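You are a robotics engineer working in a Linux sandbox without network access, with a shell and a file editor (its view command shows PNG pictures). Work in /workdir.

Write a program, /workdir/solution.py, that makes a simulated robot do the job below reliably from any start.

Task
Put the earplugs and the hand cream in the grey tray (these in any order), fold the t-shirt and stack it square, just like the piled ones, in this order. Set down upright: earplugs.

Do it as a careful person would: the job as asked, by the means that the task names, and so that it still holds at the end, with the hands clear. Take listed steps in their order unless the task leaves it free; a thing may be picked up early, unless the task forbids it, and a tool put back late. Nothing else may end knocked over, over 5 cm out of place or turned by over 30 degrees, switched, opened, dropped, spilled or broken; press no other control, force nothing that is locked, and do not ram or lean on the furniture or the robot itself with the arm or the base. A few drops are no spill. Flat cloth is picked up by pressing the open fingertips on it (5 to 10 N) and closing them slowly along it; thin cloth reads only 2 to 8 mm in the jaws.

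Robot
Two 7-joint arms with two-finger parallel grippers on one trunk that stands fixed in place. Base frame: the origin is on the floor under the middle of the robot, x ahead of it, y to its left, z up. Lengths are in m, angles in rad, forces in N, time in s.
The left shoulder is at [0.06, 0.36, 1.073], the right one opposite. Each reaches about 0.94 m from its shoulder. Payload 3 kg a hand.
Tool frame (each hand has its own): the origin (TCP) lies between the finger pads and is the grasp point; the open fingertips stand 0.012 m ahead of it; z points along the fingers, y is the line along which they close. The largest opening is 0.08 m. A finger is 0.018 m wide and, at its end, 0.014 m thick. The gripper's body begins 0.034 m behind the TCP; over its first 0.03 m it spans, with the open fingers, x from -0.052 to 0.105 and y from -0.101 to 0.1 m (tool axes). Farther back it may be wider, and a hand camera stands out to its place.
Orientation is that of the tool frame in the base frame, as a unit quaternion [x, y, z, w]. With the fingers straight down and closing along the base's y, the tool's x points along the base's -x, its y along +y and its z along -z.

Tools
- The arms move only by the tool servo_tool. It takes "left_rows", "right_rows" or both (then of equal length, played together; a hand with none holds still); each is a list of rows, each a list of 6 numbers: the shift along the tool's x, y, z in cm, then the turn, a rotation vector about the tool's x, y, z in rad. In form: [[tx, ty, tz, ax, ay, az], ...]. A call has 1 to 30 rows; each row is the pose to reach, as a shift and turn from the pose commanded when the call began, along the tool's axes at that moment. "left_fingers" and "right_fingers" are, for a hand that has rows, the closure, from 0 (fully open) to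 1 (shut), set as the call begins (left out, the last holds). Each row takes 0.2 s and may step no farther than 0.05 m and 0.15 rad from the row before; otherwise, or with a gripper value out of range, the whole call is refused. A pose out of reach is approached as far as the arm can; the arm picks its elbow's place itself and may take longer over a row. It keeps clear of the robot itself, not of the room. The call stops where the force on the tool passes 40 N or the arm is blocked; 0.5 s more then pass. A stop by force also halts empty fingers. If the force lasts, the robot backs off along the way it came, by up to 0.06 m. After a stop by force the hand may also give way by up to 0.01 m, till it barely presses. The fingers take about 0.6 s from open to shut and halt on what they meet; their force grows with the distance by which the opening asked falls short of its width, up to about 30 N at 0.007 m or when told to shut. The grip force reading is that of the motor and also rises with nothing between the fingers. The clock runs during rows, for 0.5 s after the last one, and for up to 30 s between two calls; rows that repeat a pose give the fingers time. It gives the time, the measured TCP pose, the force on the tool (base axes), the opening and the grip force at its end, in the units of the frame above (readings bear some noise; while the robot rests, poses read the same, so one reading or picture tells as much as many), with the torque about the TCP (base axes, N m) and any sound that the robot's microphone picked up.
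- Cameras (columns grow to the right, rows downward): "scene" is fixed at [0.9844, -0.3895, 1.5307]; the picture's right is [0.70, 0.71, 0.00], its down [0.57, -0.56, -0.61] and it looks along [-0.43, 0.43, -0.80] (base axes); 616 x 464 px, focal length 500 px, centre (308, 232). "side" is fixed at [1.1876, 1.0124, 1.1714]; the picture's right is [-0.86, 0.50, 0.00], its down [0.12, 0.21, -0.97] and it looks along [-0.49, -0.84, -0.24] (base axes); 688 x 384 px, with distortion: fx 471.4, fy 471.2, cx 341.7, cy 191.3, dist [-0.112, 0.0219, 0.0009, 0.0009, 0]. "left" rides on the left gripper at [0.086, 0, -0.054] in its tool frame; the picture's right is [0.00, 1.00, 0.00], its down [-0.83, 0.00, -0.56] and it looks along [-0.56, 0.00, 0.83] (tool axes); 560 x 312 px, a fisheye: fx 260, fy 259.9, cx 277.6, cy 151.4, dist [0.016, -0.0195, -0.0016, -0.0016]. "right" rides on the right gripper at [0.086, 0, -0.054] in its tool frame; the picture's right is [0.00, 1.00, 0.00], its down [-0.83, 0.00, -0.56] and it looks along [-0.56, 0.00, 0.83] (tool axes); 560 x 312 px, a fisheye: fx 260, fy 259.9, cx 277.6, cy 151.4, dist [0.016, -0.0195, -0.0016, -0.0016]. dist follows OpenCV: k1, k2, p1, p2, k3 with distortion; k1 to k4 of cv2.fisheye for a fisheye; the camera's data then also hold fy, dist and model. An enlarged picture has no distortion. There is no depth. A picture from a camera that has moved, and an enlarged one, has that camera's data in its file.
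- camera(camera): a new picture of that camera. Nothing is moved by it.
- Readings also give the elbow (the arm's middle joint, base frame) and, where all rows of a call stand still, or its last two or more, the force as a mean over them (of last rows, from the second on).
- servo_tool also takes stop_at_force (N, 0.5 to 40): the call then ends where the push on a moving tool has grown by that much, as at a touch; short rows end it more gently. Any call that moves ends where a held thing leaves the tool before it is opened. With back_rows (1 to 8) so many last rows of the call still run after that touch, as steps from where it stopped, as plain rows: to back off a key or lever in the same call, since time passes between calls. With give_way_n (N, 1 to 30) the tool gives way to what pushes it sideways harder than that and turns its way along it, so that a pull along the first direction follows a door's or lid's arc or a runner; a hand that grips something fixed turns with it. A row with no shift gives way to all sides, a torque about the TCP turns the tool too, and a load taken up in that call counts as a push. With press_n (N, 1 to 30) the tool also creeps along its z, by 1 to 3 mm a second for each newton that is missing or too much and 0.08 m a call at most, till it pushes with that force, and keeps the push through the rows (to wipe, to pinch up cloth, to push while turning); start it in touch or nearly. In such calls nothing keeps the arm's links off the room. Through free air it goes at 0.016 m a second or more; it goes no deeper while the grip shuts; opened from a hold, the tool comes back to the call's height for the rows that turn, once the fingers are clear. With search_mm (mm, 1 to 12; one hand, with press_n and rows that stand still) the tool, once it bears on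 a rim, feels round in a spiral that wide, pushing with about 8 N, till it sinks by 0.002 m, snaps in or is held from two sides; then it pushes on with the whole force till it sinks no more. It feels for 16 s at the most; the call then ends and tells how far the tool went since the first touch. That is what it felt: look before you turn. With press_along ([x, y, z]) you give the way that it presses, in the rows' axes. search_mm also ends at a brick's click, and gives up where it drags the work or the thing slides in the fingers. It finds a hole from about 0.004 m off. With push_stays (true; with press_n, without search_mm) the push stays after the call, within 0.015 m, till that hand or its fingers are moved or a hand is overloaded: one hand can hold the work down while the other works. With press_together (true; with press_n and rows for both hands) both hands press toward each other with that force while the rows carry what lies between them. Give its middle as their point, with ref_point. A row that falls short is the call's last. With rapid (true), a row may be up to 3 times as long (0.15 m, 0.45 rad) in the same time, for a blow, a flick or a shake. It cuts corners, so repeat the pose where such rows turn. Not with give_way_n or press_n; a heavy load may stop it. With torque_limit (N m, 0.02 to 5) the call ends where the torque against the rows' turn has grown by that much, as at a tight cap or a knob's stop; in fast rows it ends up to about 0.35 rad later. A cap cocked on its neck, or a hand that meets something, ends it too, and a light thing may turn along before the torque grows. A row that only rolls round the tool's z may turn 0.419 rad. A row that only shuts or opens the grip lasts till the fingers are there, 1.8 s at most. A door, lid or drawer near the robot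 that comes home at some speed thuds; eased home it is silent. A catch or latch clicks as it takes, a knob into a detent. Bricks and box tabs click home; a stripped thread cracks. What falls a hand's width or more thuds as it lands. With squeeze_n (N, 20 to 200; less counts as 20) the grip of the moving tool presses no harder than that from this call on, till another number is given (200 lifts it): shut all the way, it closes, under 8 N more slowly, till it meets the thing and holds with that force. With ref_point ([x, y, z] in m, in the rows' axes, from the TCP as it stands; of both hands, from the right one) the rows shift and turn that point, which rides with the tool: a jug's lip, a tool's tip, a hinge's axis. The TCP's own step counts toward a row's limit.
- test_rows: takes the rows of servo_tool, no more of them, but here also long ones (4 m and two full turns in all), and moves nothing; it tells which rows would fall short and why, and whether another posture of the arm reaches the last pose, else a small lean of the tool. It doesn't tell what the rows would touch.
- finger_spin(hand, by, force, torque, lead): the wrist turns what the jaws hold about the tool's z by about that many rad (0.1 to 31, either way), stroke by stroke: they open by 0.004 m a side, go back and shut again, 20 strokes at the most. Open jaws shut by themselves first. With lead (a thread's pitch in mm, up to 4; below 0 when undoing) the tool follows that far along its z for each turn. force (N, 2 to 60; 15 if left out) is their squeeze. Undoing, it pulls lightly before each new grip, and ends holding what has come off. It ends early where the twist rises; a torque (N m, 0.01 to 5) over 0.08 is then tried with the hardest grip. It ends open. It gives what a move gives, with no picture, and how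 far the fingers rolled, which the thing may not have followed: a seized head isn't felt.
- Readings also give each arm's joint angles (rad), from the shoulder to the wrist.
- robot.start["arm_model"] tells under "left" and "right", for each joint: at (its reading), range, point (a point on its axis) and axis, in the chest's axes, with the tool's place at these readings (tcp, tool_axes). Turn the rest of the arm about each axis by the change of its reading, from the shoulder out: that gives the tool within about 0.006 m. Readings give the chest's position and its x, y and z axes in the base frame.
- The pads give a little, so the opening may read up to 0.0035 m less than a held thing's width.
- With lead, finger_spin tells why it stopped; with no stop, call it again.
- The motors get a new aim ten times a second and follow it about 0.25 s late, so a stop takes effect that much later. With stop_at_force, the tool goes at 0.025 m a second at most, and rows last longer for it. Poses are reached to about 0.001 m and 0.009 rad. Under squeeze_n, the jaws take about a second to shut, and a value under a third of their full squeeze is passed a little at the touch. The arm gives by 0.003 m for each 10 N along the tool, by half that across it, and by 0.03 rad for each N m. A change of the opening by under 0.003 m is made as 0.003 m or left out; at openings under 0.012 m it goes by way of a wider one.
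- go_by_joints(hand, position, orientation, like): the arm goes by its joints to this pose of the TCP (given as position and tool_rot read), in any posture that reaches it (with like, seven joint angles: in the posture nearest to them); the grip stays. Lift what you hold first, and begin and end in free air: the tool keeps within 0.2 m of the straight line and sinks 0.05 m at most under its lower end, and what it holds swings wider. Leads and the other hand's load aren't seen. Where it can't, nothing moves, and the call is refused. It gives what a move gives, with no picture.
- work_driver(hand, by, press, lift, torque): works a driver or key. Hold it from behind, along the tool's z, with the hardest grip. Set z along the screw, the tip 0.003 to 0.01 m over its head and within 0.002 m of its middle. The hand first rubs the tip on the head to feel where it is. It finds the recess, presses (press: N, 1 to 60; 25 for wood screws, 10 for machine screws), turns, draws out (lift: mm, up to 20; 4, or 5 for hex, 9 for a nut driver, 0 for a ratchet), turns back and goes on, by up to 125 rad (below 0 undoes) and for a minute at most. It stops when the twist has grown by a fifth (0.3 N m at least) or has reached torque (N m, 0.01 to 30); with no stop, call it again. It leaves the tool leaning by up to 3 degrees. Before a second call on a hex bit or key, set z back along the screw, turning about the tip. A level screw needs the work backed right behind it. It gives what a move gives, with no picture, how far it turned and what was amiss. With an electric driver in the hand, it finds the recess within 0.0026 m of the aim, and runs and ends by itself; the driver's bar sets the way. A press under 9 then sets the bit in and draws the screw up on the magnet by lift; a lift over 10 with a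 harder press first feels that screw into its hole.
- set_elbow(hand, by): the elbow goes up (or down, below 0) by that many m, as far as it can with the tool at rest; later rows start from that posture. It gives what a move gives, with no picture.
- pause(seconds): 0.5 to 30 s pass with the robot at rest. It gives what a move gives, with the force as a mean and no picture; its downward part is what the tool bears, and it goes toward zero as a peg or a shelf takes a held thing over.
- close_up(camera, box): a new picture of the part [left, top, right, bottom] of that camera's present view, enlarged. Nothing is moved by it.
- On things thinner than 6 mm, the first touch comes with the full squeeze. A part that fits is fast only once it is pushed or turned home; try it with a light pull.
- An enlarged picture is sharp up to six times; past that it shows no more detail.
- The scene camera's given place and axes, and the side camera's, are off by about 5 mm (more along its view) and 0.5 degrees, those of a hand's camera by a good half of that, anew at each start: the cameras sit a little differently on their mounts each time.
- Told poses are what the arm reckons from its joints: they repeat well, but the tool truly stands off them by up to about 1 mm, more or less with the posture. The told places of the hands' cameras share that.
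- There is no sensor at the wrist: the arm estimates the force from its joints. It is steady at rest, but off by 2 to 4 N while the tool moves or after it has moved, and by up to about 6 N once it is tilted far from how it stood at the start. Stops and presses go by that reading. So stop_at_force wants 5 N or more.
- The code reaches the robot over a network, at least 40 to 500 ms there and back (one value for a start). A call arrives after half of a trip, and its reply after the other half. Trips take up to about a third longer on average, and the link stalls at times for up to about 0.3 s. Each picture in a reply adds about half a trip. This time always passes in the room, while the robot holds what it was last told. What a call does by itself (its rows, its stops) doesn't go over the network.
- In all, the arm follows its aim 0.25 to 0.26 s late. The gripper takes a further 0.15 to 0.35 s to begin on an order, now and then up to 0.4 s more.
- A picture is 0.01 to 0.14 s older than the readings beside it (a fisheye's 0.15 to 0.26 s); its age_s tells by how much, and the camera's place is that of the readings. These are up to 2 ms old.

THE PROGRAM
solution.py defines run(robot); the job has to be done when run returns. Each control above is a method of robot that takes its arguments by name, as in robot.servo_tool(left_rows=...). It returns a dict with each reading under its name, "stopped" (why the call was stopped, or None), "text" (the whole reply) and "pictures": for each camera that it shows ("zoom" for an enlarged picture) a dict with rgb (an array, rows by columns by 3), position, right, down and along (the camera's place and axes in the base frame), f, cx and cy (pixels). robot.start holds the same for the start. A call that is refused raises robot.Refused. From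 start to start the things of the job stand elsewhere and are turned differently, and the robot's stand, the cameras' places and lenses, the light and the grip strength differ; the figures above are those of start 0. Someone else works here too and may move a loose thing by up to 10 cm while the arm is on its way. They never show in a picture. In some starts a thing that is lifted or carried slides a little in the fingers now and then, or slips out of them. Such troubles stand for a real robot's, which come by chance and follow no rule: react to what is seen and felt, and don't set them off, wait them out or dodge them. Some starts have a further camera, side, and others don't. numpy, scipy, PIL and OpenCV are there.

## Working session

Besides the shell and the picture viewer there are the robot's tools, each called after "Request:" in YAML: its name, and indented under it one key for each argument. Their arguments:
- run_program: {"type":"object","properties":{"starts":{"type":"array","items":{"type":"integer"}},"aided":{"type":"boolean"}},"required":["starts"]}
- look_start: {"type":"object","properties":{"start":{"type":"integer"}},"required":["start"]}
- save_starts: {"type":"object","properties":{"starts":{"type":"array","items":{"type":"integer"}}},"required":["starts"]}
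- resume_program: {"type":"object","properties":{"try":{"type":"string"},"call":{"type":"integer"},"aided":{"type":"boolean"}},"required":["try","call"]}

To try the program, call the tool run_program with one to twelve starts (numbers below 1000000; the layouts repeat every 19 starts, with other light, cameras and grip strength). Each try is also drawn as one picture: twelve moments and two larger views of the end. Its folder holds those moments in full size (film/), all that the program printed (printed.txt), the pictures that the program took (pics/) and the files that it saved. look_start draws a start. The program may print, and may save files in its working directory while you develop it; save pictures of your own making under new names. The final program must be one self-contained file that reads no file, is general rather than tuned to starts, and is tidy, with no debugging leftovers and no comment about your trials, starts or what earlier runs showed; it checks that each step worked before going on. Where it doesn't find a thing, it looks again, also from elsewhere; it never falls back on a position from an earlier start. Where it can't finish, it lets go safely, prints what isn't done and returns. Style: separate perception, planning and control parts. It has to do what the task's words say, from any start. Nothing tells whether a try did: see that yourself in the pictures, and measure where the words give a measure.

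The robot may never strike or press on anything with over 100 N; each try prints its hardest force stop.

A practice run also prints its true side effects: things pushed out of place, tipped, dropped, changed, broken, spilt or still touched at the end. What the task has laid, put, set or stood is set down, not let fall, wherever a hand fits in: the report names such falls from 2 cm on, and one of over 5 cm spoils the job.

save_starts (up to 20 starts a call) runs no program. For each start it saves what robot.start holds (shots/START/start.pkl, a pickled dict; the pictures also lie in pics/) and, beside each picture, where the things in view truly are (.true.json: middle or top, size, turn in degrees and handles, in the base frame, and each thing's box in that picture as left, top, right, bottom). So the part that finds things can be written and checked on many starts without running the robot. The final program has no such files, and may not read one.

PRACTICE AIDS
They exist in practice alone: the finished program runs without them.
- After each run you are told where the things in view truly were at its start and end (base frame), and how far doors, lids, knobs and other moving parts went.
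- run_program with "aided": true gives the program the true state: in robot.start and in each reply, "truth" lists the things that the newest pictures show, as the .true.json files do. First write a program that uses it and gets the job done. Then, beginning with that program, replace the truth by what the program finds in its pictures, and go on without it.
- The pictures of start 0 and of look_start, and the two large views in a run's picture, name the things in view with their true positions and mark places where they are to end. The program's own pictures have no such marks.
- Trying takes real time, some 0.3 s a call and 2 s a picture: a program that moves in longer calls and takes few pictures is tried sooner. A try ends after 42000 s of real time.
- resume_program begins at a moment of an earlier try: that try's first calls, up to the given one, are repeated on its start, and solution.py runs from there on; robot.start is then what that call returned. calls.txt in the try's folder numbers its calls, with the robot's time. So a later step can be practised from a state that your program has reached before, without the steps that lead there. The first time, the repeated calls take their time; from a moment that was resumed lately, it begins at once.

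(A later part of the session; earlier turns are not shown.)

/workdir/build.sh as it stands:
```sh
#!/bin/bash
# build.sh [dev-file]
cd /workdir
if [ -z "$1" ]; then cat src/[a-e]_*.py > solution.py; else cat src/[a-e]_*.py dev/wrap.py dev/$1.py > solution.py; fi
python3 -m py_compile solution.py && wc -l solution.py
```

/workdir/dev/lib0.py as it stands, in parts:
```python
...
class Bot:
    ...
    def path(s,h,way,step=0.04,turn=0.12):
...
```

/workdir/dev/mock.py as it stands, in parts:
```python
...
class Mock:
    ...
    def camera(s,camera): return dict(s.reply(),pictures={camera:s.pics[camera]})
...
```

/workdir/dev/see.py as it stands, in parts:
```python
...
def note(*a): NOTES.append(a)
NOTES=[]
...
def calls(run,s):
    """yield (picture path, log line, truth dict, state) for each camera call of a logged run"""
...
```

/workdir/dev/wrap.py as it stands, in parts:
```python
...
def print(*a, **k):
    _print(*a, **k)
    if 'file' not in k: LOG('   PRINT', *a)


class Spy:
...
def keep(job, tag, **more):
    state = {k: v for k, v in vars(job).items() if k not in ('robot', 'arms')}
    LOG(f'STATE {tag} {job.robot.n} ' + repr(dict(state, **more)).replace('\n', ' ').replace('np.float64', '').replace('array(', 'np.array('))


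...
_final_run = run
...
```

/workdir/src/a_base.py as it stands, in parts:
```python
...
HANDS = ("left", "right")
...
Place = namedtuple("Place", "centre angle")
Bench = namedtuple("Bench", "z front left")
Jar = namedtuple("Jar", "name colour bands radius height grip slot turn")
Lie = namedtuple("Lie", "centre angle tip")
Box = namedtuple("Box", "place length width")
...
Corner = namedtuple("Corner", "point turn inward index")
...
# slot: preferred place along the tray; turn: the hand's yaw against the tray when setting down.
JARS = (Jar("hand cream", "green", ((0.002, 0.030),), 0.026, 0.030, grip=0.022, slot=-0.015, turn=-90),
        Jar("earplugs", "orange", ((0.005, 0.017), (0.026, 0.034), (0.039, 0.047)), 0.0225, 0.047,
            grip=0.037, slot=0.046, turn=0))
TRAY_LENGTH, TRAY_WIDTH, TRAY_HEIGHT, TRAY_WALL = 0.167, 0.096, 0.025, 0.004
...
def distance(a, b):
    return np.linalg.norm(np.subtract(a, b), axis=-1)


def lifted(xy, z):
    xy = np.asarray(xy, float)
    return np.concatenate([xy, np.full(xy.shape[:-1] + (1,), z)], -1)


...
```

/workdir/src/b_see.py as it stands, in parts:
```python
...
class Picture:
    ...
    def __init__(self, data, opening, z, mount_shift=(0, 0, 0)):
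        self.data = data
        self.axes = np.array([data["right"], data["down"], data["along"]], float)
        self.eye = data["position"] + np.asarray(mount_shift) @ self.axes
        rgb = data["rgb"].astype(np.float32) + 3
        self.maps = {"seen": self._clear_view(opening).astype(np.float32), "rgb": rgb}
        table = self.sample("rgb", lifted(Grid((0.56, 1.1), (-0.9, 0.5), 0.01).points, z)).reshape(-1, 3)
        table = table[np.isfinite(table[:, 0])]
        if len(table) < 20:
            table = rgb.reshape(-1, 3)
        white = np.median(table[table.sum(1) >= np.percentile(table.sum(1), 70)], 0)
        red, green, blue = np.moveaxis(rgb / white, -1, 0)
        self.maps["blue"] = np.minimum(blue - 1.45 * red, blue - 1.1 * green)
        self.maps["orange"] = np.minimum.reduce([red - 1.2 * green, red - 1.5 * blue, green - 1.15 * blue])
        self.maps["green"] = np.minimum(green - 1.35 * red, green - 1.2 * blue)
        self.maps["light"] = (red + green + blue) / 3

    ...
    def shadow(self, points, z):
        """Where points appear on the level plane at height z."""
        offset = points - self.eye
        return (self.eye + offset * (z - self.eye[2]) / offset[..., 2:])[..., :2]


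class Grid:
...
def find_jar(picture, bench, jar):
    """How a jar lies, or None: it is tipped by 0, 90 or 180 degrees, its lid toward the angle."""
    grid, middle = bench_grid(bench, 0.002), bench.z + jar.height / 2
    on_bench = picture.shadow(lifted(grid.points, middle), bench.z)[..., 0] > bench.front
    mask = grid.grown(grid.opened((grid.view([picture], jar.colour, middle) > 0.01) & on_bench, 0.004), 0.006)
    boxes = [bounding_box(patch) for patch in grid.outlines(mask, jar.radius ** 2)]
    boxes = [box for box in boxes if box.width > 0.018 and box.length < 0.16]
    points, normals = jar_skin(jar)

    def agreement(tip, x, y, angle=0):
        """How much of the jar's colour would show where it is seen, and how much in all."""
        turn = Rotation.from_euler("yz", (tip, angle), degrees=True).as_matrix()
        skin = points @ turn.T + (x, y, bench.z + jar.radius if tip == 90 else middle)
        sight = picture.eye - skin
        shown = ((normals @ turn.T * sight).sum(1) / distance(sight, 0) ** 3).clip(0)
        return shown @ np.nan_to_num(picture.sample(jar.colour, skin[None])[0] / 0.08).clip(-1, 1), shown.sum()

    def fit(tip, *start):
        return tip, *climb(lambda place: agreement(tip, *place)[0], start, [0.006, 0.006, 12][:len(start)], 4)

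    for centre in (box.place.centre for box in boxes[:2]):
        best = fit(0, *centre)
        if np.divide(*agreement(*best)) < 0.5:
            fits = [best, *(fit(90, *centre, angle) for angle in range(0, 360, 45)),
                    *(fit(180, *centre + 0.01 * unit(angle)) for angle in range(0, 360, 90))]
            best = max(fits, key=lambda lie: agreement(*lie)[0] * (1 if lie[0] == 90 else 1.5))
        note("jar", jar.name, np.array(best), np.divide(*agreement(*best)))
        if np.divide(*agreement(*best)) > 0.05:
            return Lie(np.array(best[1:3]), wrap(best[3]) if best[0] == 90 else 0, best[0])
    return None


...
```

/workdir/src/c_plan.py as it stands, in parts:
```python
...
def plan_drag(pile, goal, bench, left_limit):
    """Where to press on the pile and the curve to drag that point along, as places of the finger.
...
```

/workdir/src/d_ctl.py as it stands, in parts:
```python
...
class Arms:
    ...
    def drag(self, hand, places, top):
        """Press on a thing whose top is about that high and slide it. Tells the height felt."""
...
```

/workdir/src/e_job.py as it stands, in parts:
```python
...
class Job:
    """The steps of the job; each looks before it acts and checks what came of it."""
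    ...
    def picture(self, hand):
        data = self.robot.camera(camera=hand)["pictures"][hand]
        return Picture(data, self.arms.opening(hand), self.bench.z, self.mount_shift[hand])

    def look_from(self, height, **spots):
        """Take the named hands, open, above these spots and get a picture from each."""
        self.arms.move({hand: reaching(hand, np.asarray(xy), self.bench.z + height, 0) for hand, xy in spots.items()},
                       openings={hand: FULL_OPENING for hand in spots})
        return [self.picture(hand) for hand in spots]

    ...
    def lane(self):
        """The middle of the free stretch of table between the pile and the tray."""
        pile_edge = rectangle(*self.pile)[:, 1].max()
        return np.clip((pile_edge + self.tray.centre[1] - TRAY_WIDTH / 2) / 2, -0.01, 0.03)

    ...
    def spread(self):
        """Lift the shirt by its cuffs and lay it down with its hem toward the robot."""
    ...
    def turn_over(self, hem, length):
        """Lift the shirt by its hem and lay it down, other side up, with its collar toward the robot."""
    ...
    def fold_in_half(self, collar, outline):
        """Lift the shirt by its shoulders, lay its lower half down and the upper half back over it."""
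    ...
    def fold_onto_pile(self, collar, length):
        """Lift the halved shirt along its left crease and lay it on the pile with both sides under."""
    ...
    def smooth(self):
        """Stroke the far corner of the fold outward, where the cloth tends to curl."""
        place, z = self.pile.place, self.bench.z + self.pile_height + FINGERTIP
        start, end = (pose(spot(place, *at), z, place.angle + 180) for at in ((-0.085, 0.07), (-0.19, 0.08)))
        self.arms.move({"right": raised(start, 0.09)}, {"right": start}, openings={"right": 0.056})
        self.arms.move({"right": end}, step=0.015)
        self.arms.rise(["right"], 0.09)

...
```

View /workdir/v/m.png

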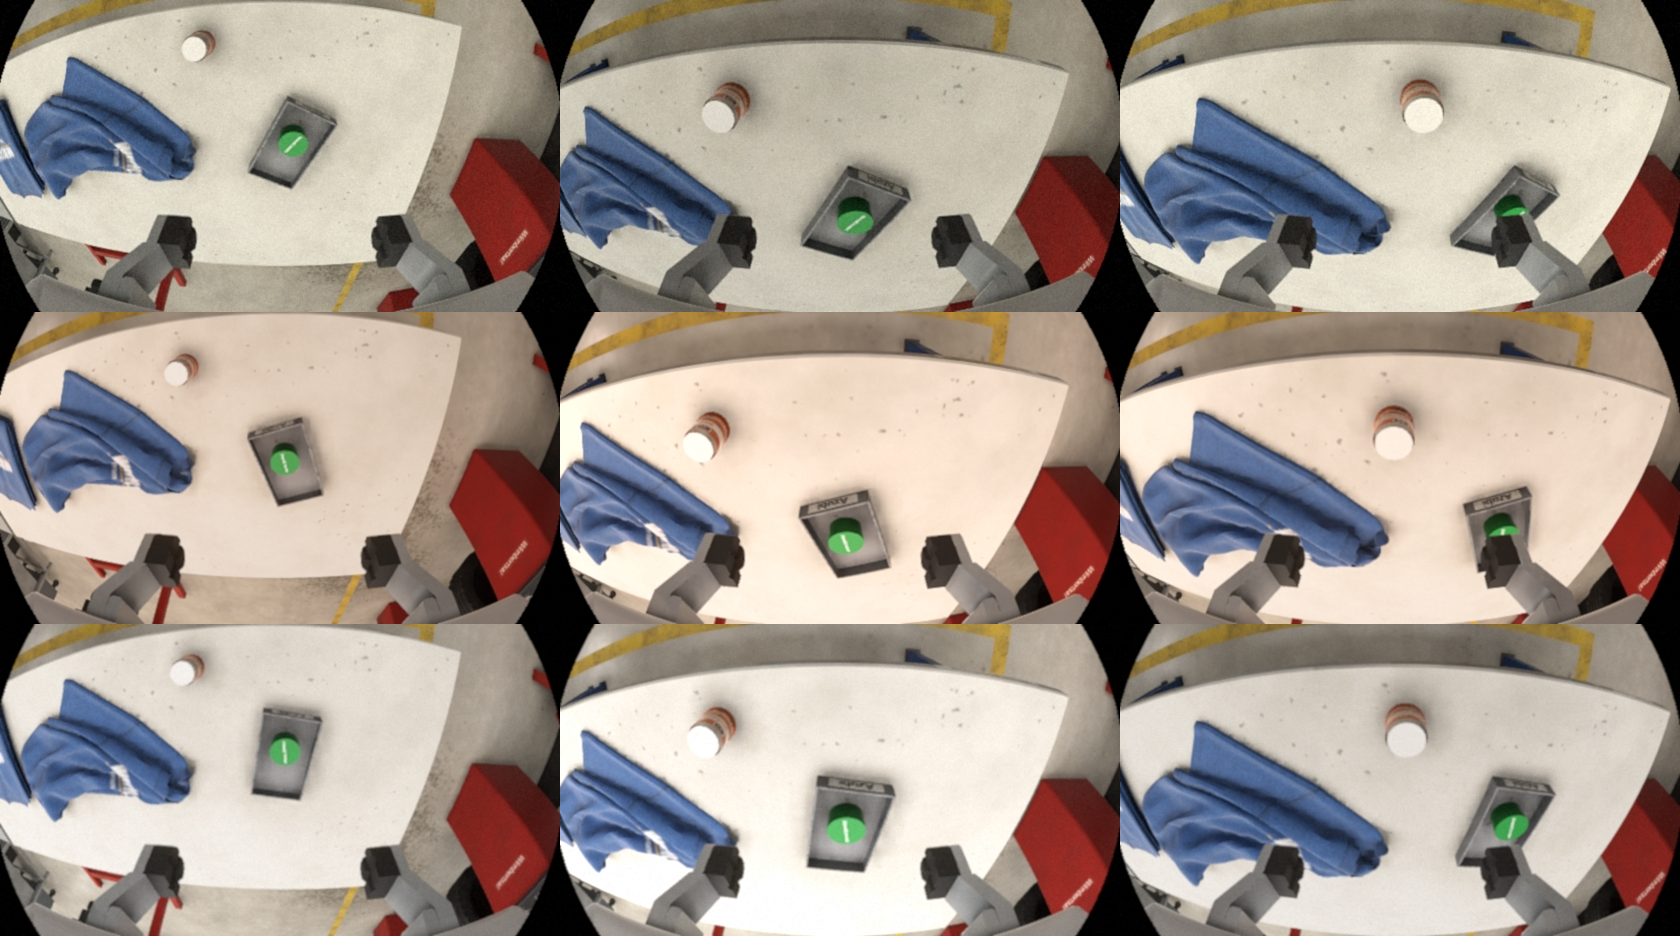

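```bash
cd /workdir && python3 - <<'EOF'
b=open('src/b_see.py').read()
b=b.replace("np.minimum.reduce([red - 1.2 * green, red - 1.5 * blue, green - 1.15 * blue])","np.minimum(red - 1.12 * green, red - 1.22 * blue)")
b=b.replace("[0] / 0.08).clip(-1, 1)","[0] / 0.12).clip(-0.6, 1)")
open('src/b_see.py','w').write(b)
EOF
cat > /tmp/t.py <<'EOF'
exec(open('/workdir/dev/see.py').read())
for run,s in (('031',22),('032',22),('032',32),('032',37),('031',28),('031',23),('030',3),('030',9),('030',13),('030',8),('032',20)):
    o=[]
    for p,f,l,T,st in calls(run,s):
        if 'set_in' in l or 'right' in f or 'survey' in l: continue
        for j in JARS:
            if j.name in T:
                if 'pick' in l and distance(T[j.name][:2],p.eye[:2])>0.12: continue
                t=time.time(); NOTES.clear(); r=find_jar(p,st['bench'],j)
                if r is not None and not r.tip and distance(r.centre,T[j.name][:2])<0.007: o.append('.'); continue
                o.append(f"{f[:3]}{j.name[0]}:"+(f'None{[round(n[-1],2) for n in NOTES]}' if r is None else f"{(r.centre-T[j.name][:2])[0]*1000:.0f},{(r.centre-T[j.name][:2])[1]*1000:.0f}/{NOTES[-1][-1]:.2f} T{r.tip}@{r.angle:.0f} ")+(f'({time.time()-t:.1f}s)' if time.time()-t>1 else ''))
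    print(run,s,''.join(o[:46]))
EOF
python3 /tmp/t.py
```

```text
031 22 .........050e:-3,1/0.54 T180@0 .052e:None[].054e:-3,4/0.68 T180@0 
032 22 .........049e:2,-1/0.31 T180@0 .051e:None[].053e:-1,1/0.56 T180@0 .056e:101,478/0.99 T0@0 058h:7,2/0.18 T180@0 058e:104,472/1.00 T0@0 .060e:174,476/1.00 T0@0 
032 32 .........049e:-1,-4/0.63 T180@0 .051e:203,540/1.00 T0@0 .053e:-1,-1/0.71 T180@0 056h:8,-2/0.67 T0@0 056e:80,496/1.00 T0@0 058h:None[]058e:74,484/0.99 T0@0 .060e:153,498/1.00 T0@0 
032 37 ...........050e:-4,-1/0.39 T180@0 .052e:None[].054e:-3,-0/0.55 T180@0 .057e:95,486/1.00 T0@0 .060e:97,480/0.99 T0@0 .062e:169,485/1.00 T0@0 
031 28 .........055e:-10,-1/0.54 T0@0 .057e:-1,-3/0.83 T90@150 .060e:-1,-3/0.87 T90@150 .073e:-6,-4/0.90 T90@2 076e:8,-0/0.54 T0@0 078e:19,1/0.52 T0@0 .088e:-5,-6/0.90 T90@21 091e:8,4/0.53 T0@0 093e:17,6/0.52 T0@0 ..............
031 23 ..........056e:-4,6/0.41 T0@0 059e:-3,8/0.37 T0@0 .072e:-3,-12/0.39 T0@0 075e:7,1/0.60 T0@0 077e:17,2/0.55 T0@0 ..............
030 3 .........053e:-7,11/0.46 T0@0 056e:2,-3/0.75 T90@64 058e:-3,-2/0.66 T90@60 .074e:-6,5/0.29 T0@0 
030 9 .........................
030 13 ..................
030 8 ....................
032 20 .........051e:-7,-5/0.43 T0@0 .053e:97,293/0.67 T0@0 .055e:4,0/0.90 T90@-100 .069e:-3,-6/0.89 T90@3 072e:9,1/0.55 T0@0 074e:18,2/0.51 T0@0 .................
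```

```bash
cd /workdir && python3 - <<'EOF'
b=open('src/b_see.py').read()
b=b.replace("np.minimum(red - 1.12 * green, red - 1.22 * blue)","np.minimum.reduce([red - 1.12 * green, red - 1.22 * blue, 3 * green - red])")
b=b.replace("[0] / 0.12).clip(-0.6, 1)","[0] / 0.12).clip(-1, 1)")
b=b.replace("on_bench = picture.shadow(lifted(grid.points, middle), bench.z)[..., 0] > bench.front","behind = picture.shadow(lifted(grid.points, middle), bench.z)\n    on_bench = (behind[..., 0] > bench.front) & (behind[..., 1] < bench.left - 0.01)")
b=b.replace("if np.divide(*agreement(*best)) < 0.5:","if np.divide(*agreement(*best)) < 0.75:")
b=b.replace("            best = max(fits, key=lambda lie: agreement(*lie)[0] * (1 if lie[0] == 90 else 1.5))","            note('ratio', [max(agreement(*f)[0] for f in fits if f[0]==t) for t in (0,90,180)])\n            best = max(fits, key=lambda lie: agreement(*lie)[0] * (1 if lie[0] == 90 else 1.25))")
b=b.replace("if np.divide(*agreement(*best)) > 0.05:","if np.divide(*agreement(*best)) > 0.12:")
open('src/b_see.py','w').write(b)
EOF
cat > /tmp/t.py <<'EOF'
exec(open('/workdir/dev/see.py').read())
UP={'h':[],'e':[]}
for run,s in (('031',22),('032',22),('032',32),('032',37),('031',28),('031',23),('030',3),('030',9),('030',13),('030',8),('032',20),('032',35)):
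    o=[]
    for p,f,l,T,st in calls(run,s):
        if 'set_in' in l or 'right' in f or 'survey' in l: continue
        for j in JARS:
            if j.name in T:
                if 'pick' in l and distance(T[j.name][:2],p.eye[:2])>0.12: continue
                t=time.time(); NOTES.clear(); r=find_jar(p,st['bench'],j)
                R=[np.array(n[1])/max(n[1]) for n in NOTES if n[0]=='ratio']; R=R[-1] if R else np.array([1,0,0])
                if r is not None and not r.tip and distance(r.centre,T[j.name][:2])<0.007: o.append('.'); UP[j.name[0]].append((R[1]/R[0],NOTES[-1][-1])); continue
                o.append(f"{f[:3]}{j.name[0]}:"+(f'None' if r is None else f"{(r.centre-T[j.name][:2])[0]*1000:.0f},{(r.centre-T[j.name][:2])[1]*1000:.0f}/{NOTES[-1][-1]:.2f} T{r.tip}@{r.angle:.0f} {R[0]:.1f}/{R[1]:.1f}/{R[2]:.1f} ")+(f'({time.time()-t:.1f}s)' if time.time()-t>1 else ''))
    print(run,s,''.join(o[:46]))
for k,v in UP.items(): v=np.array(v); print(k,len(v),np.sort(v[:,0])[-5:],np.sort(v[:,1])[:5],(v[:,1]<0.75).mean())
EOF
python3 /tmp/t.py
```

```text
031 22 .........050e:-3,1/0.53 T180@0 -3.6/-2.1/1.0 .052e:None.054e:-3,4/0.67 T180@0 -0.8/0.1/1.0 
032 22 .........049e:2,-1/0.31 T180@0 -9.9/-5.7/1.0 .051e:None.053e:-1,1/0.55 T180@0 -1.6/-0.5/1.0 .056e:-1,-2/0.56 T180@0 -1.8/-0.5/1.0 058h:7,2/0.18 T180@0 1.0/1.0/1.0 058e:1,-0/0.60 T180@0 -3.9/-2.0/1.0 .060e:-1,-0/0.55 T180@0 0.1/0.4/1.0 
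032 32 .........049e:-1,-4/0.63 T180@0 -2.1/-1.1/1.0 .051e:2,-4/0.64 T180@0 0.0/0.0/1.0 .053e:-1,-1/0.71 T180@0 -0.4/0.2/1.0 056h:8,-2/0.65 T0@0 1.0/0.9/0.6 056e:3,-3/0.72 T180@0 -0.4/0.3/1.0 058h:None058e:-2,-3/0.59 T180@0 -2.6/-1.3/1.0 .060e:0,-3/0.77 T180@0 -1.0/-0.2/1.0 
032 37 ...........050e:-4,-1/0.39 T180@0 -6.2/-3.5/1.0 .052e:None.054e:-3,-0/0.55 T180@0 -1.1/-0.1/1.0 .057e:-2,-0/0.62 T180@0 -1.0/-0.1/1.0 .060e:-1,-1/0.63 T180@0 -3.5/-1.8/1.0 .062e:-2,-1/0.56 T180@0 0.1/0.4/1.0 
031 28 .........055e:-2,-0/0.87 T90@153 0.6/1.0/0.4 .057e:-1,-3/0.82 T90@150 0.5/1.0/0.1 .060e:-1,-3/0.87 T90@150 0.5/1.0/0.2 .073e:-6,-5/0.90 T90@2 0.4/1.0/0.2 076e:1,-1/0.82 T90@2 0.7/1.0/0.3 078e:2,-1/0.79 T90@0 0.7/1.0/0.4 .088e:-5,-6/0.90 T90@21 0.4/1.0/0.2 091e:2,-1/0.81 T90@21 0.7/1.0/0.3 093e:3,1/0.79 T90@18 0.7/1.0/0.4 ..............
031 23 ..........056e:2,0/0.86 T90@-168 0.6/1.0/0.2 059e:2,1/0.82 T90@-168 0.6/1.0/0.2 .072e:-6,-2/0.83 T90@4 0.6/1.0/0.4 075e:7,2/0.54 T0@0 0.8/1.0/0.3 077e:3,2/0.78 T90@0 0.7/1.0/0.4 ..............
030 3 .........053e:-4,3/0.77 T90@66 0.7/1.0/0.3 056e:-1,-1/0.72 T90@63 0.4/1.0/0.2 058e:-1,-2/0.65 T90@62 0.2/1.0/0.3 .074e:0,-4/0.64 T90@63 0.6/1.0/0.5 
030 9 .........................
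030 13 ..................
030 8 ....................
032 20 .........051e:3,-2/0.88 T90@-105 0.6/1.0/0.3 .053e:2,0/0.91 T90@-100 0.5/1.0/0.1 .055e:4,0/0.90 T90@-100 0.4/1.0/0.2 .069e:-3,-6/0.89 T90@3 0.4/1.0/0.2 072e:2,0/0.82 T90@2 0.7/1.0/0.3 074e:6,1/0.76 T90@-2 0.7/1.0/0.4 .................
032 35 ...........049e:3,2/0.55 T90@-154 0.7/1.0/0.5 .051e:2,2/0.86 T90@-152 0.4/1.0/0.1 .053e:1,3/0.82 T90@-152 0.4/1.0/0.2 ................
h 124 [1.017 1.02  1.024 1.062 1.177] [0.382 0.481 0.509 0.515 0.528] 0.8306451612903226
e 111 [0.856 0.86  0.882 0.89  1.111] [0.143 0.323 0.616 0.633 0.655] 0.09009009009009009
```

```bash
cd /workdir && python3 - <<'EOF'
b=open('src/b_see.py').read()
b=b.replace("if np.divide(*agreement(*best)) < 0.75:","if jar.must_stand and np.divide(*agreement(*best)) < 0.75:")
b=b.replace("key=lambda lie: agreement(*lie)[0] * (1 if lie[0] == 90 else 1.25))","key=lambda lie: agreement(*lie)[0])")
b=b.replace("if np.divide(*agreement(*best)) > 0.12:","if np.divide(*agreement(*best)) > 0.25:")
open('src/b_see.py','w').write(b)
a=open('src/a_base.py').read()
a=a.replace('grip slot turn")','grip slot turn must_stand")')
a=a.replace('''0.026, 0.030, grip=0.022, slot=-0.015, turn=-90),''','''0.026, 0.030,
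            grip=0.022, slot=-0.015, turn=-90, must_stand=False),''').replace("slot=0.046, turn=0))","slot=0.046, turn=0, must_stand=True))")
open('src/a_base.py','w').write(a)
EOF
sed -i "s/o.append('.'); UP/o.append('.' if NOTES[-1][-1]>0.5 else f'[{f[:3]}{j.name[0]} {NOTES[-1][-1]:.2f}]'); UP/; s/ {R\[0\]:.1f}\/{R\[1\]:.1f}\/{R\[2\]:.1f} / /" /tmp/t.py; python3 /tmp/t.py | cut -c1-260; sed -i "/note('ratio'/d" src/b_see.py; ./build.sh r_tip
```

```text
031 22 .........050e:-3,1/0.53 T180@0 .052e:None.054e:-3,4/0.67 T180@0 
032 22 .........049e:2,-1/0.31 T180@0 .051e:None.053e:-1,1/0.55 T180@0 .056e:-1,-2/0.56 T180@0 058h:None058e:1,-0/0.60 T180@0 .060e:-1,-0/0.55 T180@0 
032 32 .........049e:-1,-4/0.63 T180@0 .051e:2,-4/0.64 T180@0 .053e:-1,-1/0.71 T180@0 056h:8,-2/0.65 T0@0 056e:3,-3/0.72 T180@0 058h:None058e:-2,-3/0.59 T180@0 .060e:0,-3/0.77 T180@0 
032 37 ...020e:None.[023e 0.32].....050e:-4,-1/0.39 T180@0 .052e:None.054e:-3,-0/0.55 T180@0 .057e:-2,-0/0.62 T180@0 [060h 0.48]060e:-1,-1/0.63 T180@0 .062e:-2,-1/0.56 T180@0 
031 28 .........055e:-2,-0/0.87 T90@153 .057e:-1,-3/0.82 T90@150 .060e:-1,-3/0.87 T90@150 .073e:-6,-5/0.90 T90@2 076e:1,-1/0.82 T90@2 078e:2,-1/0.79 T90@0 .088e:-5,-6/0.90 T90@21 091e:2,-1/0.81 T90@21 093e:3,1/0.79 T90@18 ..............
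031 23 .........054e:-1,-1/0.92 T90@-171 056e:2,0/0.86 T90@-168 059e:2,1/0.82 T90@-168 .072e:-6,-2/0.83 T90@4 075e:0,2/0.81 T90@0 077e:3,2/0.78 T90@0 ..............
030 3 .........053e:-4,3/0.77 T90@66 056e:-1,-1/0.72 T90@63 058e:-1,-2/0.65 T90@62 .074e:0,-4/0.64 T90@63 
030 9 [019h 0.38]........................
030 13 ..................
030 8 ....................
032 20 .........051e:3,-2/0.88 T90@-105 .053e:2,0/0.91 T90@-100 .055e:4,0/0.90 T90@-100 .069e:-3,-6/0.89 T90@3 072e:2,0/0.82 T90@2 074e:6,1/0.76 T90@-2 .................
032 35 ...........049e:3,2/0.55 T90@-154 .051e:2,2/0.86 T90@-152 .053e:1,3/0.82 T90@-152 ................
h 124 [0. 0. 0. 0. 0.] [0.382 0.481 0.509 0.515 0.528] 0.8306451612903226
e 109 [0.831 0.833 0.86  0.882 0.89 ] [0.323 0.616 0.633 0.655 0.676] 0.07339449541284404
1249 solution.py
```

Request:
run_program:
  starts: [22,32,37]
  aided: true

```text
start 22: the program ran to its end; ended at 181 s after 114 calls; force stops 0; side effects: none; picture: runs/033_start22/film.png
truly, at the start (base frame, m): earplugs middle [0.603, -0.047, 0.763], turned -114.0 degrees; grey tray top [0.799, 0.187, 0.744], turned -117.0 degrees; hand cream middle [0.71, 0.01, 0.755], turned 18.0 degrees; work t-shirt middle [0.79, -0.291, 0.757], its own corners (two of the hem, then the upper outer ends) [[0.758, -0.438, 0.742], [0.78, -0.432, 0.741], [0.596, -0.231, 0.741], [0.687, -0.324, 0.746]], the middle of its top edge [0.854, -0.038, 0.746], 32% lying open; grey tray middle [0.799, 0.187, 0.752], turned -117.0 degrees
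truly, at the end (base frame, m): earplugs middle [0.825, 0.164, 0.767], turned 162.0 degrees; grey tray top [0.792, 0.184, 0.744], turned -117.0 degrees; hand cream middle [0.774, 0.194, 0.759], turned -38.0 degrees; work t-shirt middle [0.79, -0.291, 0.757], its own corners (two of the hem, then the upper outer ends) [[0.758, -0.438, 0.742], [0.78, -0.432, 0.741], [0.596, -0.231, 0.741], [0.687, -0.324, 0.746]], the middle of its top edge [0.854, -0.038, 0.746], 32% lying open; grey tray middle [0.792, 0.184, 0.752], turned -117.0 degrees
Looking for the earplugs again: the grasp missed

start 32: the program ran to its end; ended at 175 s after 114 calls; force stops 0; side effects: none; picture: runs/033_start32/film.png
truly, at the start (base frame, m): earplugs middle [0.586, 0.101, 0.763], turned -82.0 degrees; grey tray top [0.814, 0.237, 0.744], turned -72.0 degrees; hand cream middle [0.797, 0.098, 0.755], turned 12.0 degrees; work t-shirt middle [0.79, -0.241, 0.757], its own corners (two of the hem, then the upper outer ends) [[0.758, -0.388, 0.742], [0.78, -0.382, 0.741], [0.596, -0.181, 0.741], [0.687, -0.274, 0.746]], the middle of its top edge [0.854, 0.012, 0.746], 32% lying open
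truly, at the end (base frame, m): earplugs middle [0.852, 0.246, 0.767], turned -71.0 degrees; grey tray top [0.814, 0.233, 0.744], turned -72.0 degrees; hand cream middle [0.789, 0.227, 0.759], turned 15.0 degrees; work t-shirt middle [0.79, -0.241, 0.757], its own corners (two of the hem, then the upper outer ends) [[0.758, -0.388, 0.742], [0.78, -0.382, 0.741], [0.596, -0.181, 0.741], [0.687, -0.274, 0.746]], the middle of its top edge [0.854, 0.012, 0.746], 32% lying open; grey tray middle [0.814, 0.233, 0.752], turned -72.0 degrees
Looking for the earplugs again: a move was stopped: stopped in row 11 (left hand): the held thing left the tool; the commanded pose is now the measured one

start 37: the program ran to its end; ended at 212 s after 118 calls; force stops 0; side effects: none; picture: runs/033_start37/film.png
truly, at the start (base frame, m): earplugs middle [0.61, 0.075, 0.763], turned -83.0 degrees; grey tray top [0.771, 0.18, 0.744], turned -99.0 degrees; hand cream middle [0.618, -0.027, 0.755], turned 0.0 degrees; work t-shirt middle [0.79, -0.291, 0.757], its own corners (two of the hem, then the upper outer ends) [[0.758, -0.438, 0.742], [0.78, -0.432, 0.741], [0.596, -0.231, 0.741], [0.687, -0.324, 0.746]], the middle of its top edge [0.854, -0.038, 0.746], 32% lying open; grey tray middle [0.771, 0.18, 0.752], turned -99.0 degrees
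truly, at the end (base frame, m): earplugs middle [0.802, 0.164, 0.767], turned -2.0 degrees; grey tray top [0.767, 0.174, 0.744], turned -99.0 degrees; hand cream middle [0.745, 0.179, 0.759], turned 6.0 degrees; work t-shirt middle [0.79, -0.291, 0.757], its own corners (two of the hem, then the upper outer ends) [[0.758, -0.438, 0.742], [0.78, -0.432, 0.741], [0.596, -0.231, 0.741], [0.687, -0.324, 0.746]], the middle of its top edge [0.854, -0.038, 0.746], 32% lying open; grey tray middle [0.767, 0.174, 0.752], turned -99.0 degrees
```

```bash
cd /workdir && cat > dev/dry3.py <<'EOF'
import sys; sys.path.insert(0,'/workdir/dev')
from mock import Mock
import glob
for f in sorted(glob.glob('/workdir/src/[a-e]_*.py')): exec(compile(open(f).read(),f,'exec'))
class M(Mock):
    def servo_tool(s,**a):
        r=Mock.servo_tool(s,**a)
        for h in HANDS:
            r[h+'_ft_force']=[0,0,a.get('press_n',0)]
            if r[h+'_opening']<0.004: r[h+'_opening']=0.005
        return r
def make(d=0.0,pile=((0.79,-0.71),5)):
    m=M(3); job=Job(m); job.bench=Bench(0.74,0.54,0.496+d); job.pile=Box(Place(np.array(pile[0])+[0,d],pile[1]),0.329,0.269); job.pile_home=job.pile.place
    job.tray=Place(np.array([0.75,min(0.436+d,0.47)]),0); job.shirt_y=0.045
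    job.picture=lambda h:None
    job.look_from(0.36,left=(0.62,0.42),right=(0.62,-0.58))
    return m,job
if __name__=='__main__':
  for d in (0,0.15):
    m,job=make(d); print('d',d,'lane',job.lane())
    def cuffs():
        job.look_from(0.3,right=(0.56,-0.29+d)); job.look_from(0.2,right=(0.585,-0.3+d))
        return Corner(np.array([0.588,-0.256+d]),90,15,0),Corner(np.array([0.663,-0.343+d]),90,15,0)
    job.see_cuffs=cuffs
    def stage(n): print(' --',n,'call',m.n,'t',round(m.t))
    job.spread(); stage('spread')
    job.look_from(0.36,left=(0.56,0.17),right=(0.56,-0.17)); job.turn_over(Place(np.array([0.6,0.0]),2),0.47); stage('turned')
    job.look_from(0.36,left=(0.56,0.17),right=(0.56,-0.17))
    find_laid_hem=lambda *a:0.59; extent=lambda *a:(0.03,0.36)
    job.fold_in_half(Place(np.array([0.62,0.0]),0),None); stage('halved')
    job.look_from(0.36,left=(0.56,0.215),right=(0.56,-0.125))
    goal=Place(np.array([0.635,-0.43]),-68)
    job.look_from(0.42,right=(0.64,max(-0.68,job.pile.place.centre[1])))
    job.arms.drag('right',plan_drag(job.pile,goal,job.bench,-0.25),0.779); job.pile=job.pile._replace(place=goal); job.pile_height=0.039
    job.look_from(0.42,right=(0.5,-0.43)); stage('pile')
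    job.fold_onto_pile(Place(np.array([0.545,0.045]),0),0.36); stage('stacked'); job.smooth(); stage('smooth')
    job.look_from(0.42,right=(0.5,-0.43)); job.arms.drag('right',plan_drag(job.pile,job.pile_home,job.bench,np.inf),0.8); stage('back')
EOF
python3 dev/dry3.py 2>&1 | cut -c1-200
```

```text
d 0 lane -0.01
 -- spread call 15 t 31
 -- turned call 24 t 52
hem 0.59 inset 0.064
 -- halved call 33 t 75
 -- pile call 40 t 94
MOCK call 42: close: row 4 0.015 ('fore', 'wrist')
MOCK call 43: close: row 1 0.016 ('fore', 'wrist')
MOCK call 44: close: row 1 0.016 ('fore', 'wrist')
MOCK call 45: close: row 1 0.018 ('fore', 'wrist')
MOCK call 51: right fast: row 6 dq=[ 0.02 -0.08  0.03 -0.03  0.    0.1   0.43]
 -- stacked call 51 t 121
 -- smooth call 54 t 128
 -- back call 59 t 142
d 0.15 lane 0.005162653287664819
 -- spread call 15 t 30
 -- turned call 24 t 52
hem 0.59 inset 0.064
 -- halved call 33 t 75
 -- pile call 40 t 93
MOCK call 42: close: row 4 0.015 ('fore', 'wrist')
MOCK call 43: close: row 1 0.016 ('fore', 'wrist')
MOCK call 44: close: row 1 0.016 ('fore', 'wrist')
MOCK call 45: close: row 1 0.017 ('fore', 'wrist')
MOCK call 51: right fast: row 6 dq=[ 0.02 -0.07  0.03 -0.03  0.    0.1   0.43]
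 -- stacked call 51 t 120
 -- smooth call 54 t 128
 -- back call 59 t 141
```

```bash
cd /workdir && cat >> dev/wrap.py <<'EOF'


def after(name, extra=None):
    inner = getattr(Job, name)
    def outer(job, *a, **k):
        out = inner(job, *a, **k)
        if extra: extra(job)
        keep(job, name, **({'OUT': out} if out is not None and name != 'see_shirt' else {}))
        return out
    outer.__code__ = outer.__code__.replace(co_name='run')
    setattr(Job, name, outer)


def scene(job): job.robot.camera(camera='scene')
def top(job):
    c = job.pile.place.centre
    job.look_from(0.42, right=(np.clip(c[0] - 0.1, 0.5, 0.66), max(c[1], -0.68)))
def hooks():
    for n in ('survey', 'fill_tray', 'clear_tray_away', 'spread', 'turn_over', 'fold_in_half', 'see_half', 'slide_pile'): after(n)
    after('fold_onto_pile', top); after('smooth', top)
EOF
cat > dev/r_full.py <<'EOF'
def dev(robot):
    hooks()
    _final_run(Spy(robot))
EOF
./build.sh r_full
```

```text
1250 solution.py
```

Request:
run_program:
  starts: [38,39,41,42,44,47]
  aided: true

```text
start 38: the program ran to its end; ended at 354 s after 164 calls; force stops 0; side effects: none; picture: runs/034_start38/film.png
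truly, at the start (base frame, m): earplugs middle [0.654, -0.022, 0.763], turned -98.0 degrees; grey tray top [0.703, 0.239, 0.744], turned -80.0 degrees; hand cream middle [0.748, 0.084, 0.755], turned -23.0 degrees; work t-shirt middle [0.79, -0.241, 0.757], its own corners (two of the hem, then the upper outer ends) [[0.758, -0.388, 0.742], [0.78, -0.382, 0.741], [0.596, -0.181, 0.741], [0.687, -0.274, 0.746]], the middle of its top edge [0.854, 0.012, 0.746], 32% lying open; grey tray middle [0.703, 0.239, 0.752], turned -80.0 degrees
truly, at the end (base frame, m): earplugs middle [0.742, 0.238, 0.767], turned -43.0 degrees; grey tray top [0.701, 0.234, 0.744], turned -80.0 degrees; hand cream middle [0.682, 0.229, 0.759], turned -29.0 degrees; work t-shirt middle [0.735, -0.653, 0.789], its own corners (two of the hem, then the upper outer ends) [[0.839, -0.655, 0.781], [0.875, -0.716, 0.781], [0.759, -0.61, 0.789], [0.806, -0.687, 0.78]], the middle of its top edge [0.914, -0.652, 0.762], 29% lying open; grey tray middle [0.701, 0.234, 0.752], turned -80.0 degrees; folded work t-shirt middle [0.721, -0.629, 0.769], turned -94.0 degrees; folded work t-shirt middle [0.727, -0.642, 0.749], turned -97.0 degrees

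start 39: the program ran to its end; ended at 252 s after 121 calls; force stops 0; side effects: tee pile was pushed out of place; picture: runs/034_start39/film.png
truly, at the start (base frame, m): earplugs middle [0.695, 0.133, 0.763], turned 73.0 degrees; grey tray top [0.749, 0.291, 0.744], turned -111.0 degrees; hand cream middle [0.826, 0.143, 0.755], turned -92.0 degrees; work t-shirt middle [0.79, -0.191, 0.757], its own corners (two of the hem, then the upper outer ends) [[0.758, -0.338, 0.742], [0.78, -0.332, 0.741], [0.596, -0.131, 0.741], [0.687, -0.224, 0.746]], the middle of its top edge [0.854, 0.062, 0.746], 32% lying open; grey tray middle [0.749, 0.291, 0.752], turned -111.0 degrees
truly, at the end (base frame, m): earplugs middle [0.789, 0.468, 0.767], turned 85.0 degrees; grey tray top [0.747, 0.468, 0.744], turned -90.0 degrees; hand cream middle [0.729, 0.463, 0.759], turned -109.0 degrees; work t-shirt middle [0.767, 0.057, 0.75], its own corners (two of the hem, then the upper outer ends) [[0.627, -0.175, 0.749], [0.641, 0.29, 0.742], [0.731, 0.313, 0.742], [0.785, -0.171, 0.768]], the middle of its top edge [0.622, 0.055, 0.744], 45% lying open; grey tray middle [0.747, 0.468, 0.752], turned -90.0 degrees
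<run_path>.Trouble: the left hand did not get where it should

start 41: the program ran to its end; ended at 250 s after 105 calls; force stops 0; side effects: none; picture: runs/034_start41/film.png
truly, at the start (base frame, m): earplugs middle [0.603, -0.047, 0.763], turned -114.0 degrees; grey tray top [0.799, 0.187, 0.744], turned -117.0 degrees; hand cream middle [0.71, 0.01, 0.755], turned 18.0 degrees; work t-shirt middle [0.79, -0.291, 0.757], its own corners (two of the hem, then the upper outer ends) [[0.758, -0.438, 0.742], [0.78, -0.432, 0.741], [0.596, -0.231, 0.741], [0.687, -0.324, 0.746]], the middle of its top edge [0.854, -0.038, 0.746], 32% lying open; grey tray middle [0.799, 0.187, 0.752], turned -117.0 degrees
truly, at the end (base frame, m): earplugs middle [0.8, 0.419, 0.767], turned -88.0 degrees; grey tray top [0.764, 0.434, 0.744], turned -90.0 degrees; hand cream middle [0.744, 0.431, 0.759], turned -13.0 degrees; work t-shirt middle [0.696, 0.045, 0.749], its own corners (two of the hem, then the upper outer ends) [[0.558, -0.204, 0.742], [0.547, 0.272, 0.742], [0.696, 0.285, 0.744], [0.698, -0.191, 0.758]], the middle of its top edge [0.59, 0.054, 0.746], 45% lying open; folded work t-shirt middle [0.825, -0.703, 0.769], turned -83.0 degrees; folded work t-shirt middle [0.829, -0.704, 0.749], turned -86.0 degrees
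<run_path>.Trouble: the right hand did not get where it should

start 42: the program ran to its end; ended at 330 s after 180 calls; force stops 0; side effects: none; picture: runs/034_start42/film.png
truly, at the start (base frame, m): earplugs middle [0.665, 0.151, 0.763], turned -108.0 degrees; grey tray top [0.677, 0.341, 0.744], turned -81.0 degrees; hand cream middle [0.786, 0.206, 0.755], turned -165.0 degrees; work t-shirt middle [0.79, -0.141, 0.757], its own corners (two of the hem, then the upper outer ends) [[0.758, -0.288, 0.742], [0.78, -0.282, 0.741], [0.596, -0.081, 0.741], [0.687, -0.174, 0.746]], the middle of its top edge [0.854, 0.112, 0.746], 32% lying open; grey tray middle [0.677, 0.341, 0.752], turned -81.0 degrees
truly, at the end (base frame, m): earplugs middle [0.716, 0.349, 0.767], turned -100.0 degrees; grey tray top [0.676, 0.341, 0.744], turned -81.0 degrees; hand cream middle [0.656, 0.341, 0.759], turned -173.0 degrees; work t-shirt middle [0.757, -0.565, 0.786], its own corners (two of the hem, then the upper outer ends) [[0.76, -0.647, 0.781], [0.614, -0.499, 0.757], [0.834, -0.553, 0.791], [0.888, -0.602, 0.78]], the middle of its top edge [0.978, -0.575, 0.781], 30% lying open; grey tray middle [0.676, 0.341, 0.752], turned -81.0 degrees; folded work t-shirt middle [0.865, -0.578, 0.769], turned -98.0 degrees

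start 44: the program ran to its end; ended at 244 s after 134 calls; force stops 0; side effects: tee pile was pushed out of place; picture: runs/034_start44/film.png
truly, at the start (base frame, m): earplugs middle [0.629, -0.076, 0.763], turned 23.0 degrees; grey tray top [0.709, 0.187, 0.744], turned -104.0 degrees; hand cream middle [0.687, 0.001, 0.755], turned 177.0 degrees; work t-shirt middle [0.79, -0.291, 0.757], its own corners (two of the hem, then the upper outer ends) [[0.758, -0.438, 0.742], [0.78, -0.432, 0.741], [0.596, -0.231, 0.741], [0.687, -0.324, 0.746]], the middle of its top edge [0.854, -0.038, 0.746], 32% lying open; grey tray middle [0.709, 0.187, 0.752], turned -104.0 degrees
truly, at the end (base frame, m): earplugs middle [0.741, 0.43, 0.767], turned 42.0 degrees; grey tray top [0.706, 0.434, 0.744], turned -90.0 degrees; hand cream middle [0.684, 0.432, 0.759], turned 161.0 degrees; work t-shirt middle [0.756, 0.052, 0.75], its own corners (two of the hem, then the upper outer ends) [[0.624, -0.179, 0.744], [0.616, 0.236, 0.741], [0.733, 0.272, 0.75], [0.753, -0.254, 0.748]], the middle of its top edge [0.607, 0.051, 0.745], 46% lying open; grey tray middle [0.706, 0.434, 0.752], turned -90.0 degrees
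Looking for the earplugs again: a move was stopped: stopped in row 5 (left hand): the held thing left the tool; the commanded pose is now the measured one
<run_path>.Trouble: the left hand did not get where it should

start 47: the program ran to its end; ended at 233 s after 105 calls; force stops 0; side effects: none; picture: runs/034_start47/film.png
truly, at the start (base frame, m): earplugs middle [0.639, -0.041, 0.763], turned 42.0 degrees; grey tray top [0.81, 0.223, 0.744], turned -118.0 degrees; hand cream middle [0.771, 0.092, 0.755], turned -168.0 degrees; work t-shirt middle [0.79, -0.291, 0.757], its own corners (two of the hem, then the upper outer ends) [[0.758, -0.438, 0.742], [0.78, -0.432, 0.741], [0.596, -0.231, 0.741], [0.687, -0.324, 0.746]], the middle of its top edge [0.854, -0.038, 0.746], 32% lying open; grey tray middle [0.81, 0.223, 0.752], turned -118.0 degrees
truly, at the end (base frame, m): earplugs middle [0.801, 0.414, 0.767], turned 70.0 degrees; grey tray top [0.76, 0.43, 0.744], turned -90.0 degrees; hand cream middle [0.743, 0.428, 0.759], turned -139.0 degrees; work t-shirt middle [0.715, 0.044, 0.749], its own corners (two of the hem, then the upper outer ends) [[0.586, -0.206, 0.742], [0.574, 0.271, 0.742], [0.702, 0.265, 0.744], [0.714, -0.169, 0.75]], the middle of its top edge [0.598, 0.057, 0.747], 46% lying open; folded work t-shirt middle [0.82, -0.716, 0.769], turned -87.0 degrees; folded work t-shirt middle [0.825, -0.721, 0.749], turned -90.0 degrees
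<run_path>.Trouble: the right hand did not get where it should
```

```bash
cd /workdir; cat > dev/lg.sh <<'EOF'
#!/bin/bash
# lg.sh RUN START [from-pattern] [to-pattern]
sed -n "/${3:-STATE clear_tray_away}/,/${4:-ZZZZ}/p" /workdir/runs/$1_start$2/log.txt | grep -v "^STATE" | sed 's/ w=[0-9]*//; s/t=None//; s/stopped in row/row/; s/<stack_shirt//; s/<halve_shirt//' | cut -c1-${W:-170}
EOF
chmod +x dev/lg.sh; for s in 38 39 41 42 44 47; do echo "== $s"; dev/lg.sh 034 $s | grep "#\|PRINT" | grep -v jar | sed 's/array//g; s/np.float64//g; s/Place(centre=//g' | cut -c1-200; done; python3 - <<'EOF'
import cv2,numpy as np
I=[cv2.imread(f'/workdir/runs/034_start{s}/film.png') for s in (38,42)]
cv2.imwrite('/workdir/v/m.png',np.hstack([cv2.resize(i,None,fx=0.75,fy=0.75,interpolation=cv2.INTER_AREA) for i in I]))
EOF
```

```text
== 38
   # hem edge (([ 0.709, -0.039]), angle=(4.067692090148569)), (0.4633576727184017))
   # collar ([ 0.611, -0.014]), angle=(4.366659370160221))
   # hem 0.66 inset 0.0838
   # hem 0.626 inset 0.0838
   # hem 0.554 inset 0.0838
   # half ([0.504, 0.045]), angle=0) ([0.529, 0.18 ]), angle=(-8.162405678996379)) ([0.689, 0.04 ]), angle
   # ends [(0.354), (0.36)]
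== 39
   # hem edge (([ 0.683, -0.052]), angle=(4.246275274440848)), (0.45131555557669184))
   # collar ([ 0.618, -0.021]), angle=(3.9366893863683003))
   # hem 0.668 inset 0.0871
   # hem 0.558 inset 0.0871
   # hem 0.616 inset 0.0871
   # half ([0.566, 0.045]), angle=0) ([0.594, 0.047]), angle=(2.3028406910573267)) ([0.756, 0.042]), angle
   # ends [(0.34401265108147566), (0.3295687351567898)]
== 41
   # hem edge (([ 0.696, -0.037]), angle=(2.958718465219931)), (0.4609976829116571))
   # collar ([0.605, 0.006]), angle=(-0.18986398251087166))
   # hem 0.662 inset 0.0869
   # hem 0.628 inset 0.0869
   # hem 0.558 inset 0.0869
   # half ([0.508, 0.045]), angle=0) ([0.545, 0.055]), angle=(-0.6496522147310486)) ([0.693, 0.042]), angl
   # ends [(0.352), (0.352)]
== 42
   # hem edge (([ 0.693, -0.04 ]), angle=(4.501034115453905)), (0.461645602392386))
   # collar ([ 0.603, -0.002]), angle=(1.4027015021703733))
   # hem 0.68 inset 0.0848
   # hem 0.56 inset 0.0848
   # hem 0.606 inset 0.0848
   # half ([0.556, 0.045]), angle=0) ([0.553, 0.046]), angle=(11.74793734076772)) ([0.739, 0.044]), angle=
   # ends [(0.3886165437272711), (0.336415318955284)]
== 44
   # hem edge (([ 0.674, -0.049]), angle=(4.551689632587738)), (0.4523297959835462))
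   # collar ([0.593, 0.011]), angle=(1.802379812449999))
   # hem 0.672 inset 0.0858
   # hem 0.558 inset 0.0858
   # hem 0.606 inset 0.0858
   # half ([0.556, 0.045]), angle=0) ([0.576, 0.049]), angle=(5.567124644767745)) ([0.745, 0.04 ]), angle=
   # ends [(0.3541263409693967), (0.3356510569136418)]
== 47
   # hem edge (([ 0.708, -0.031]), angle=(2.0545161766751505)), (0.44776997465822743))
   # collar ([0.6 , 0.01]), angle=(-5.684341886080802e-14))
   # hem 0.646 inset 0.0816
   # hem 0.63 inset 0.0816
   # hem 0.58 inset 0.0816
   # half ([0.53 , 0.045]), angle=0) None ([0.71 , 0.042]), angle=-0.79571533203125)
   # ends [(0.354), (0.354)]
```

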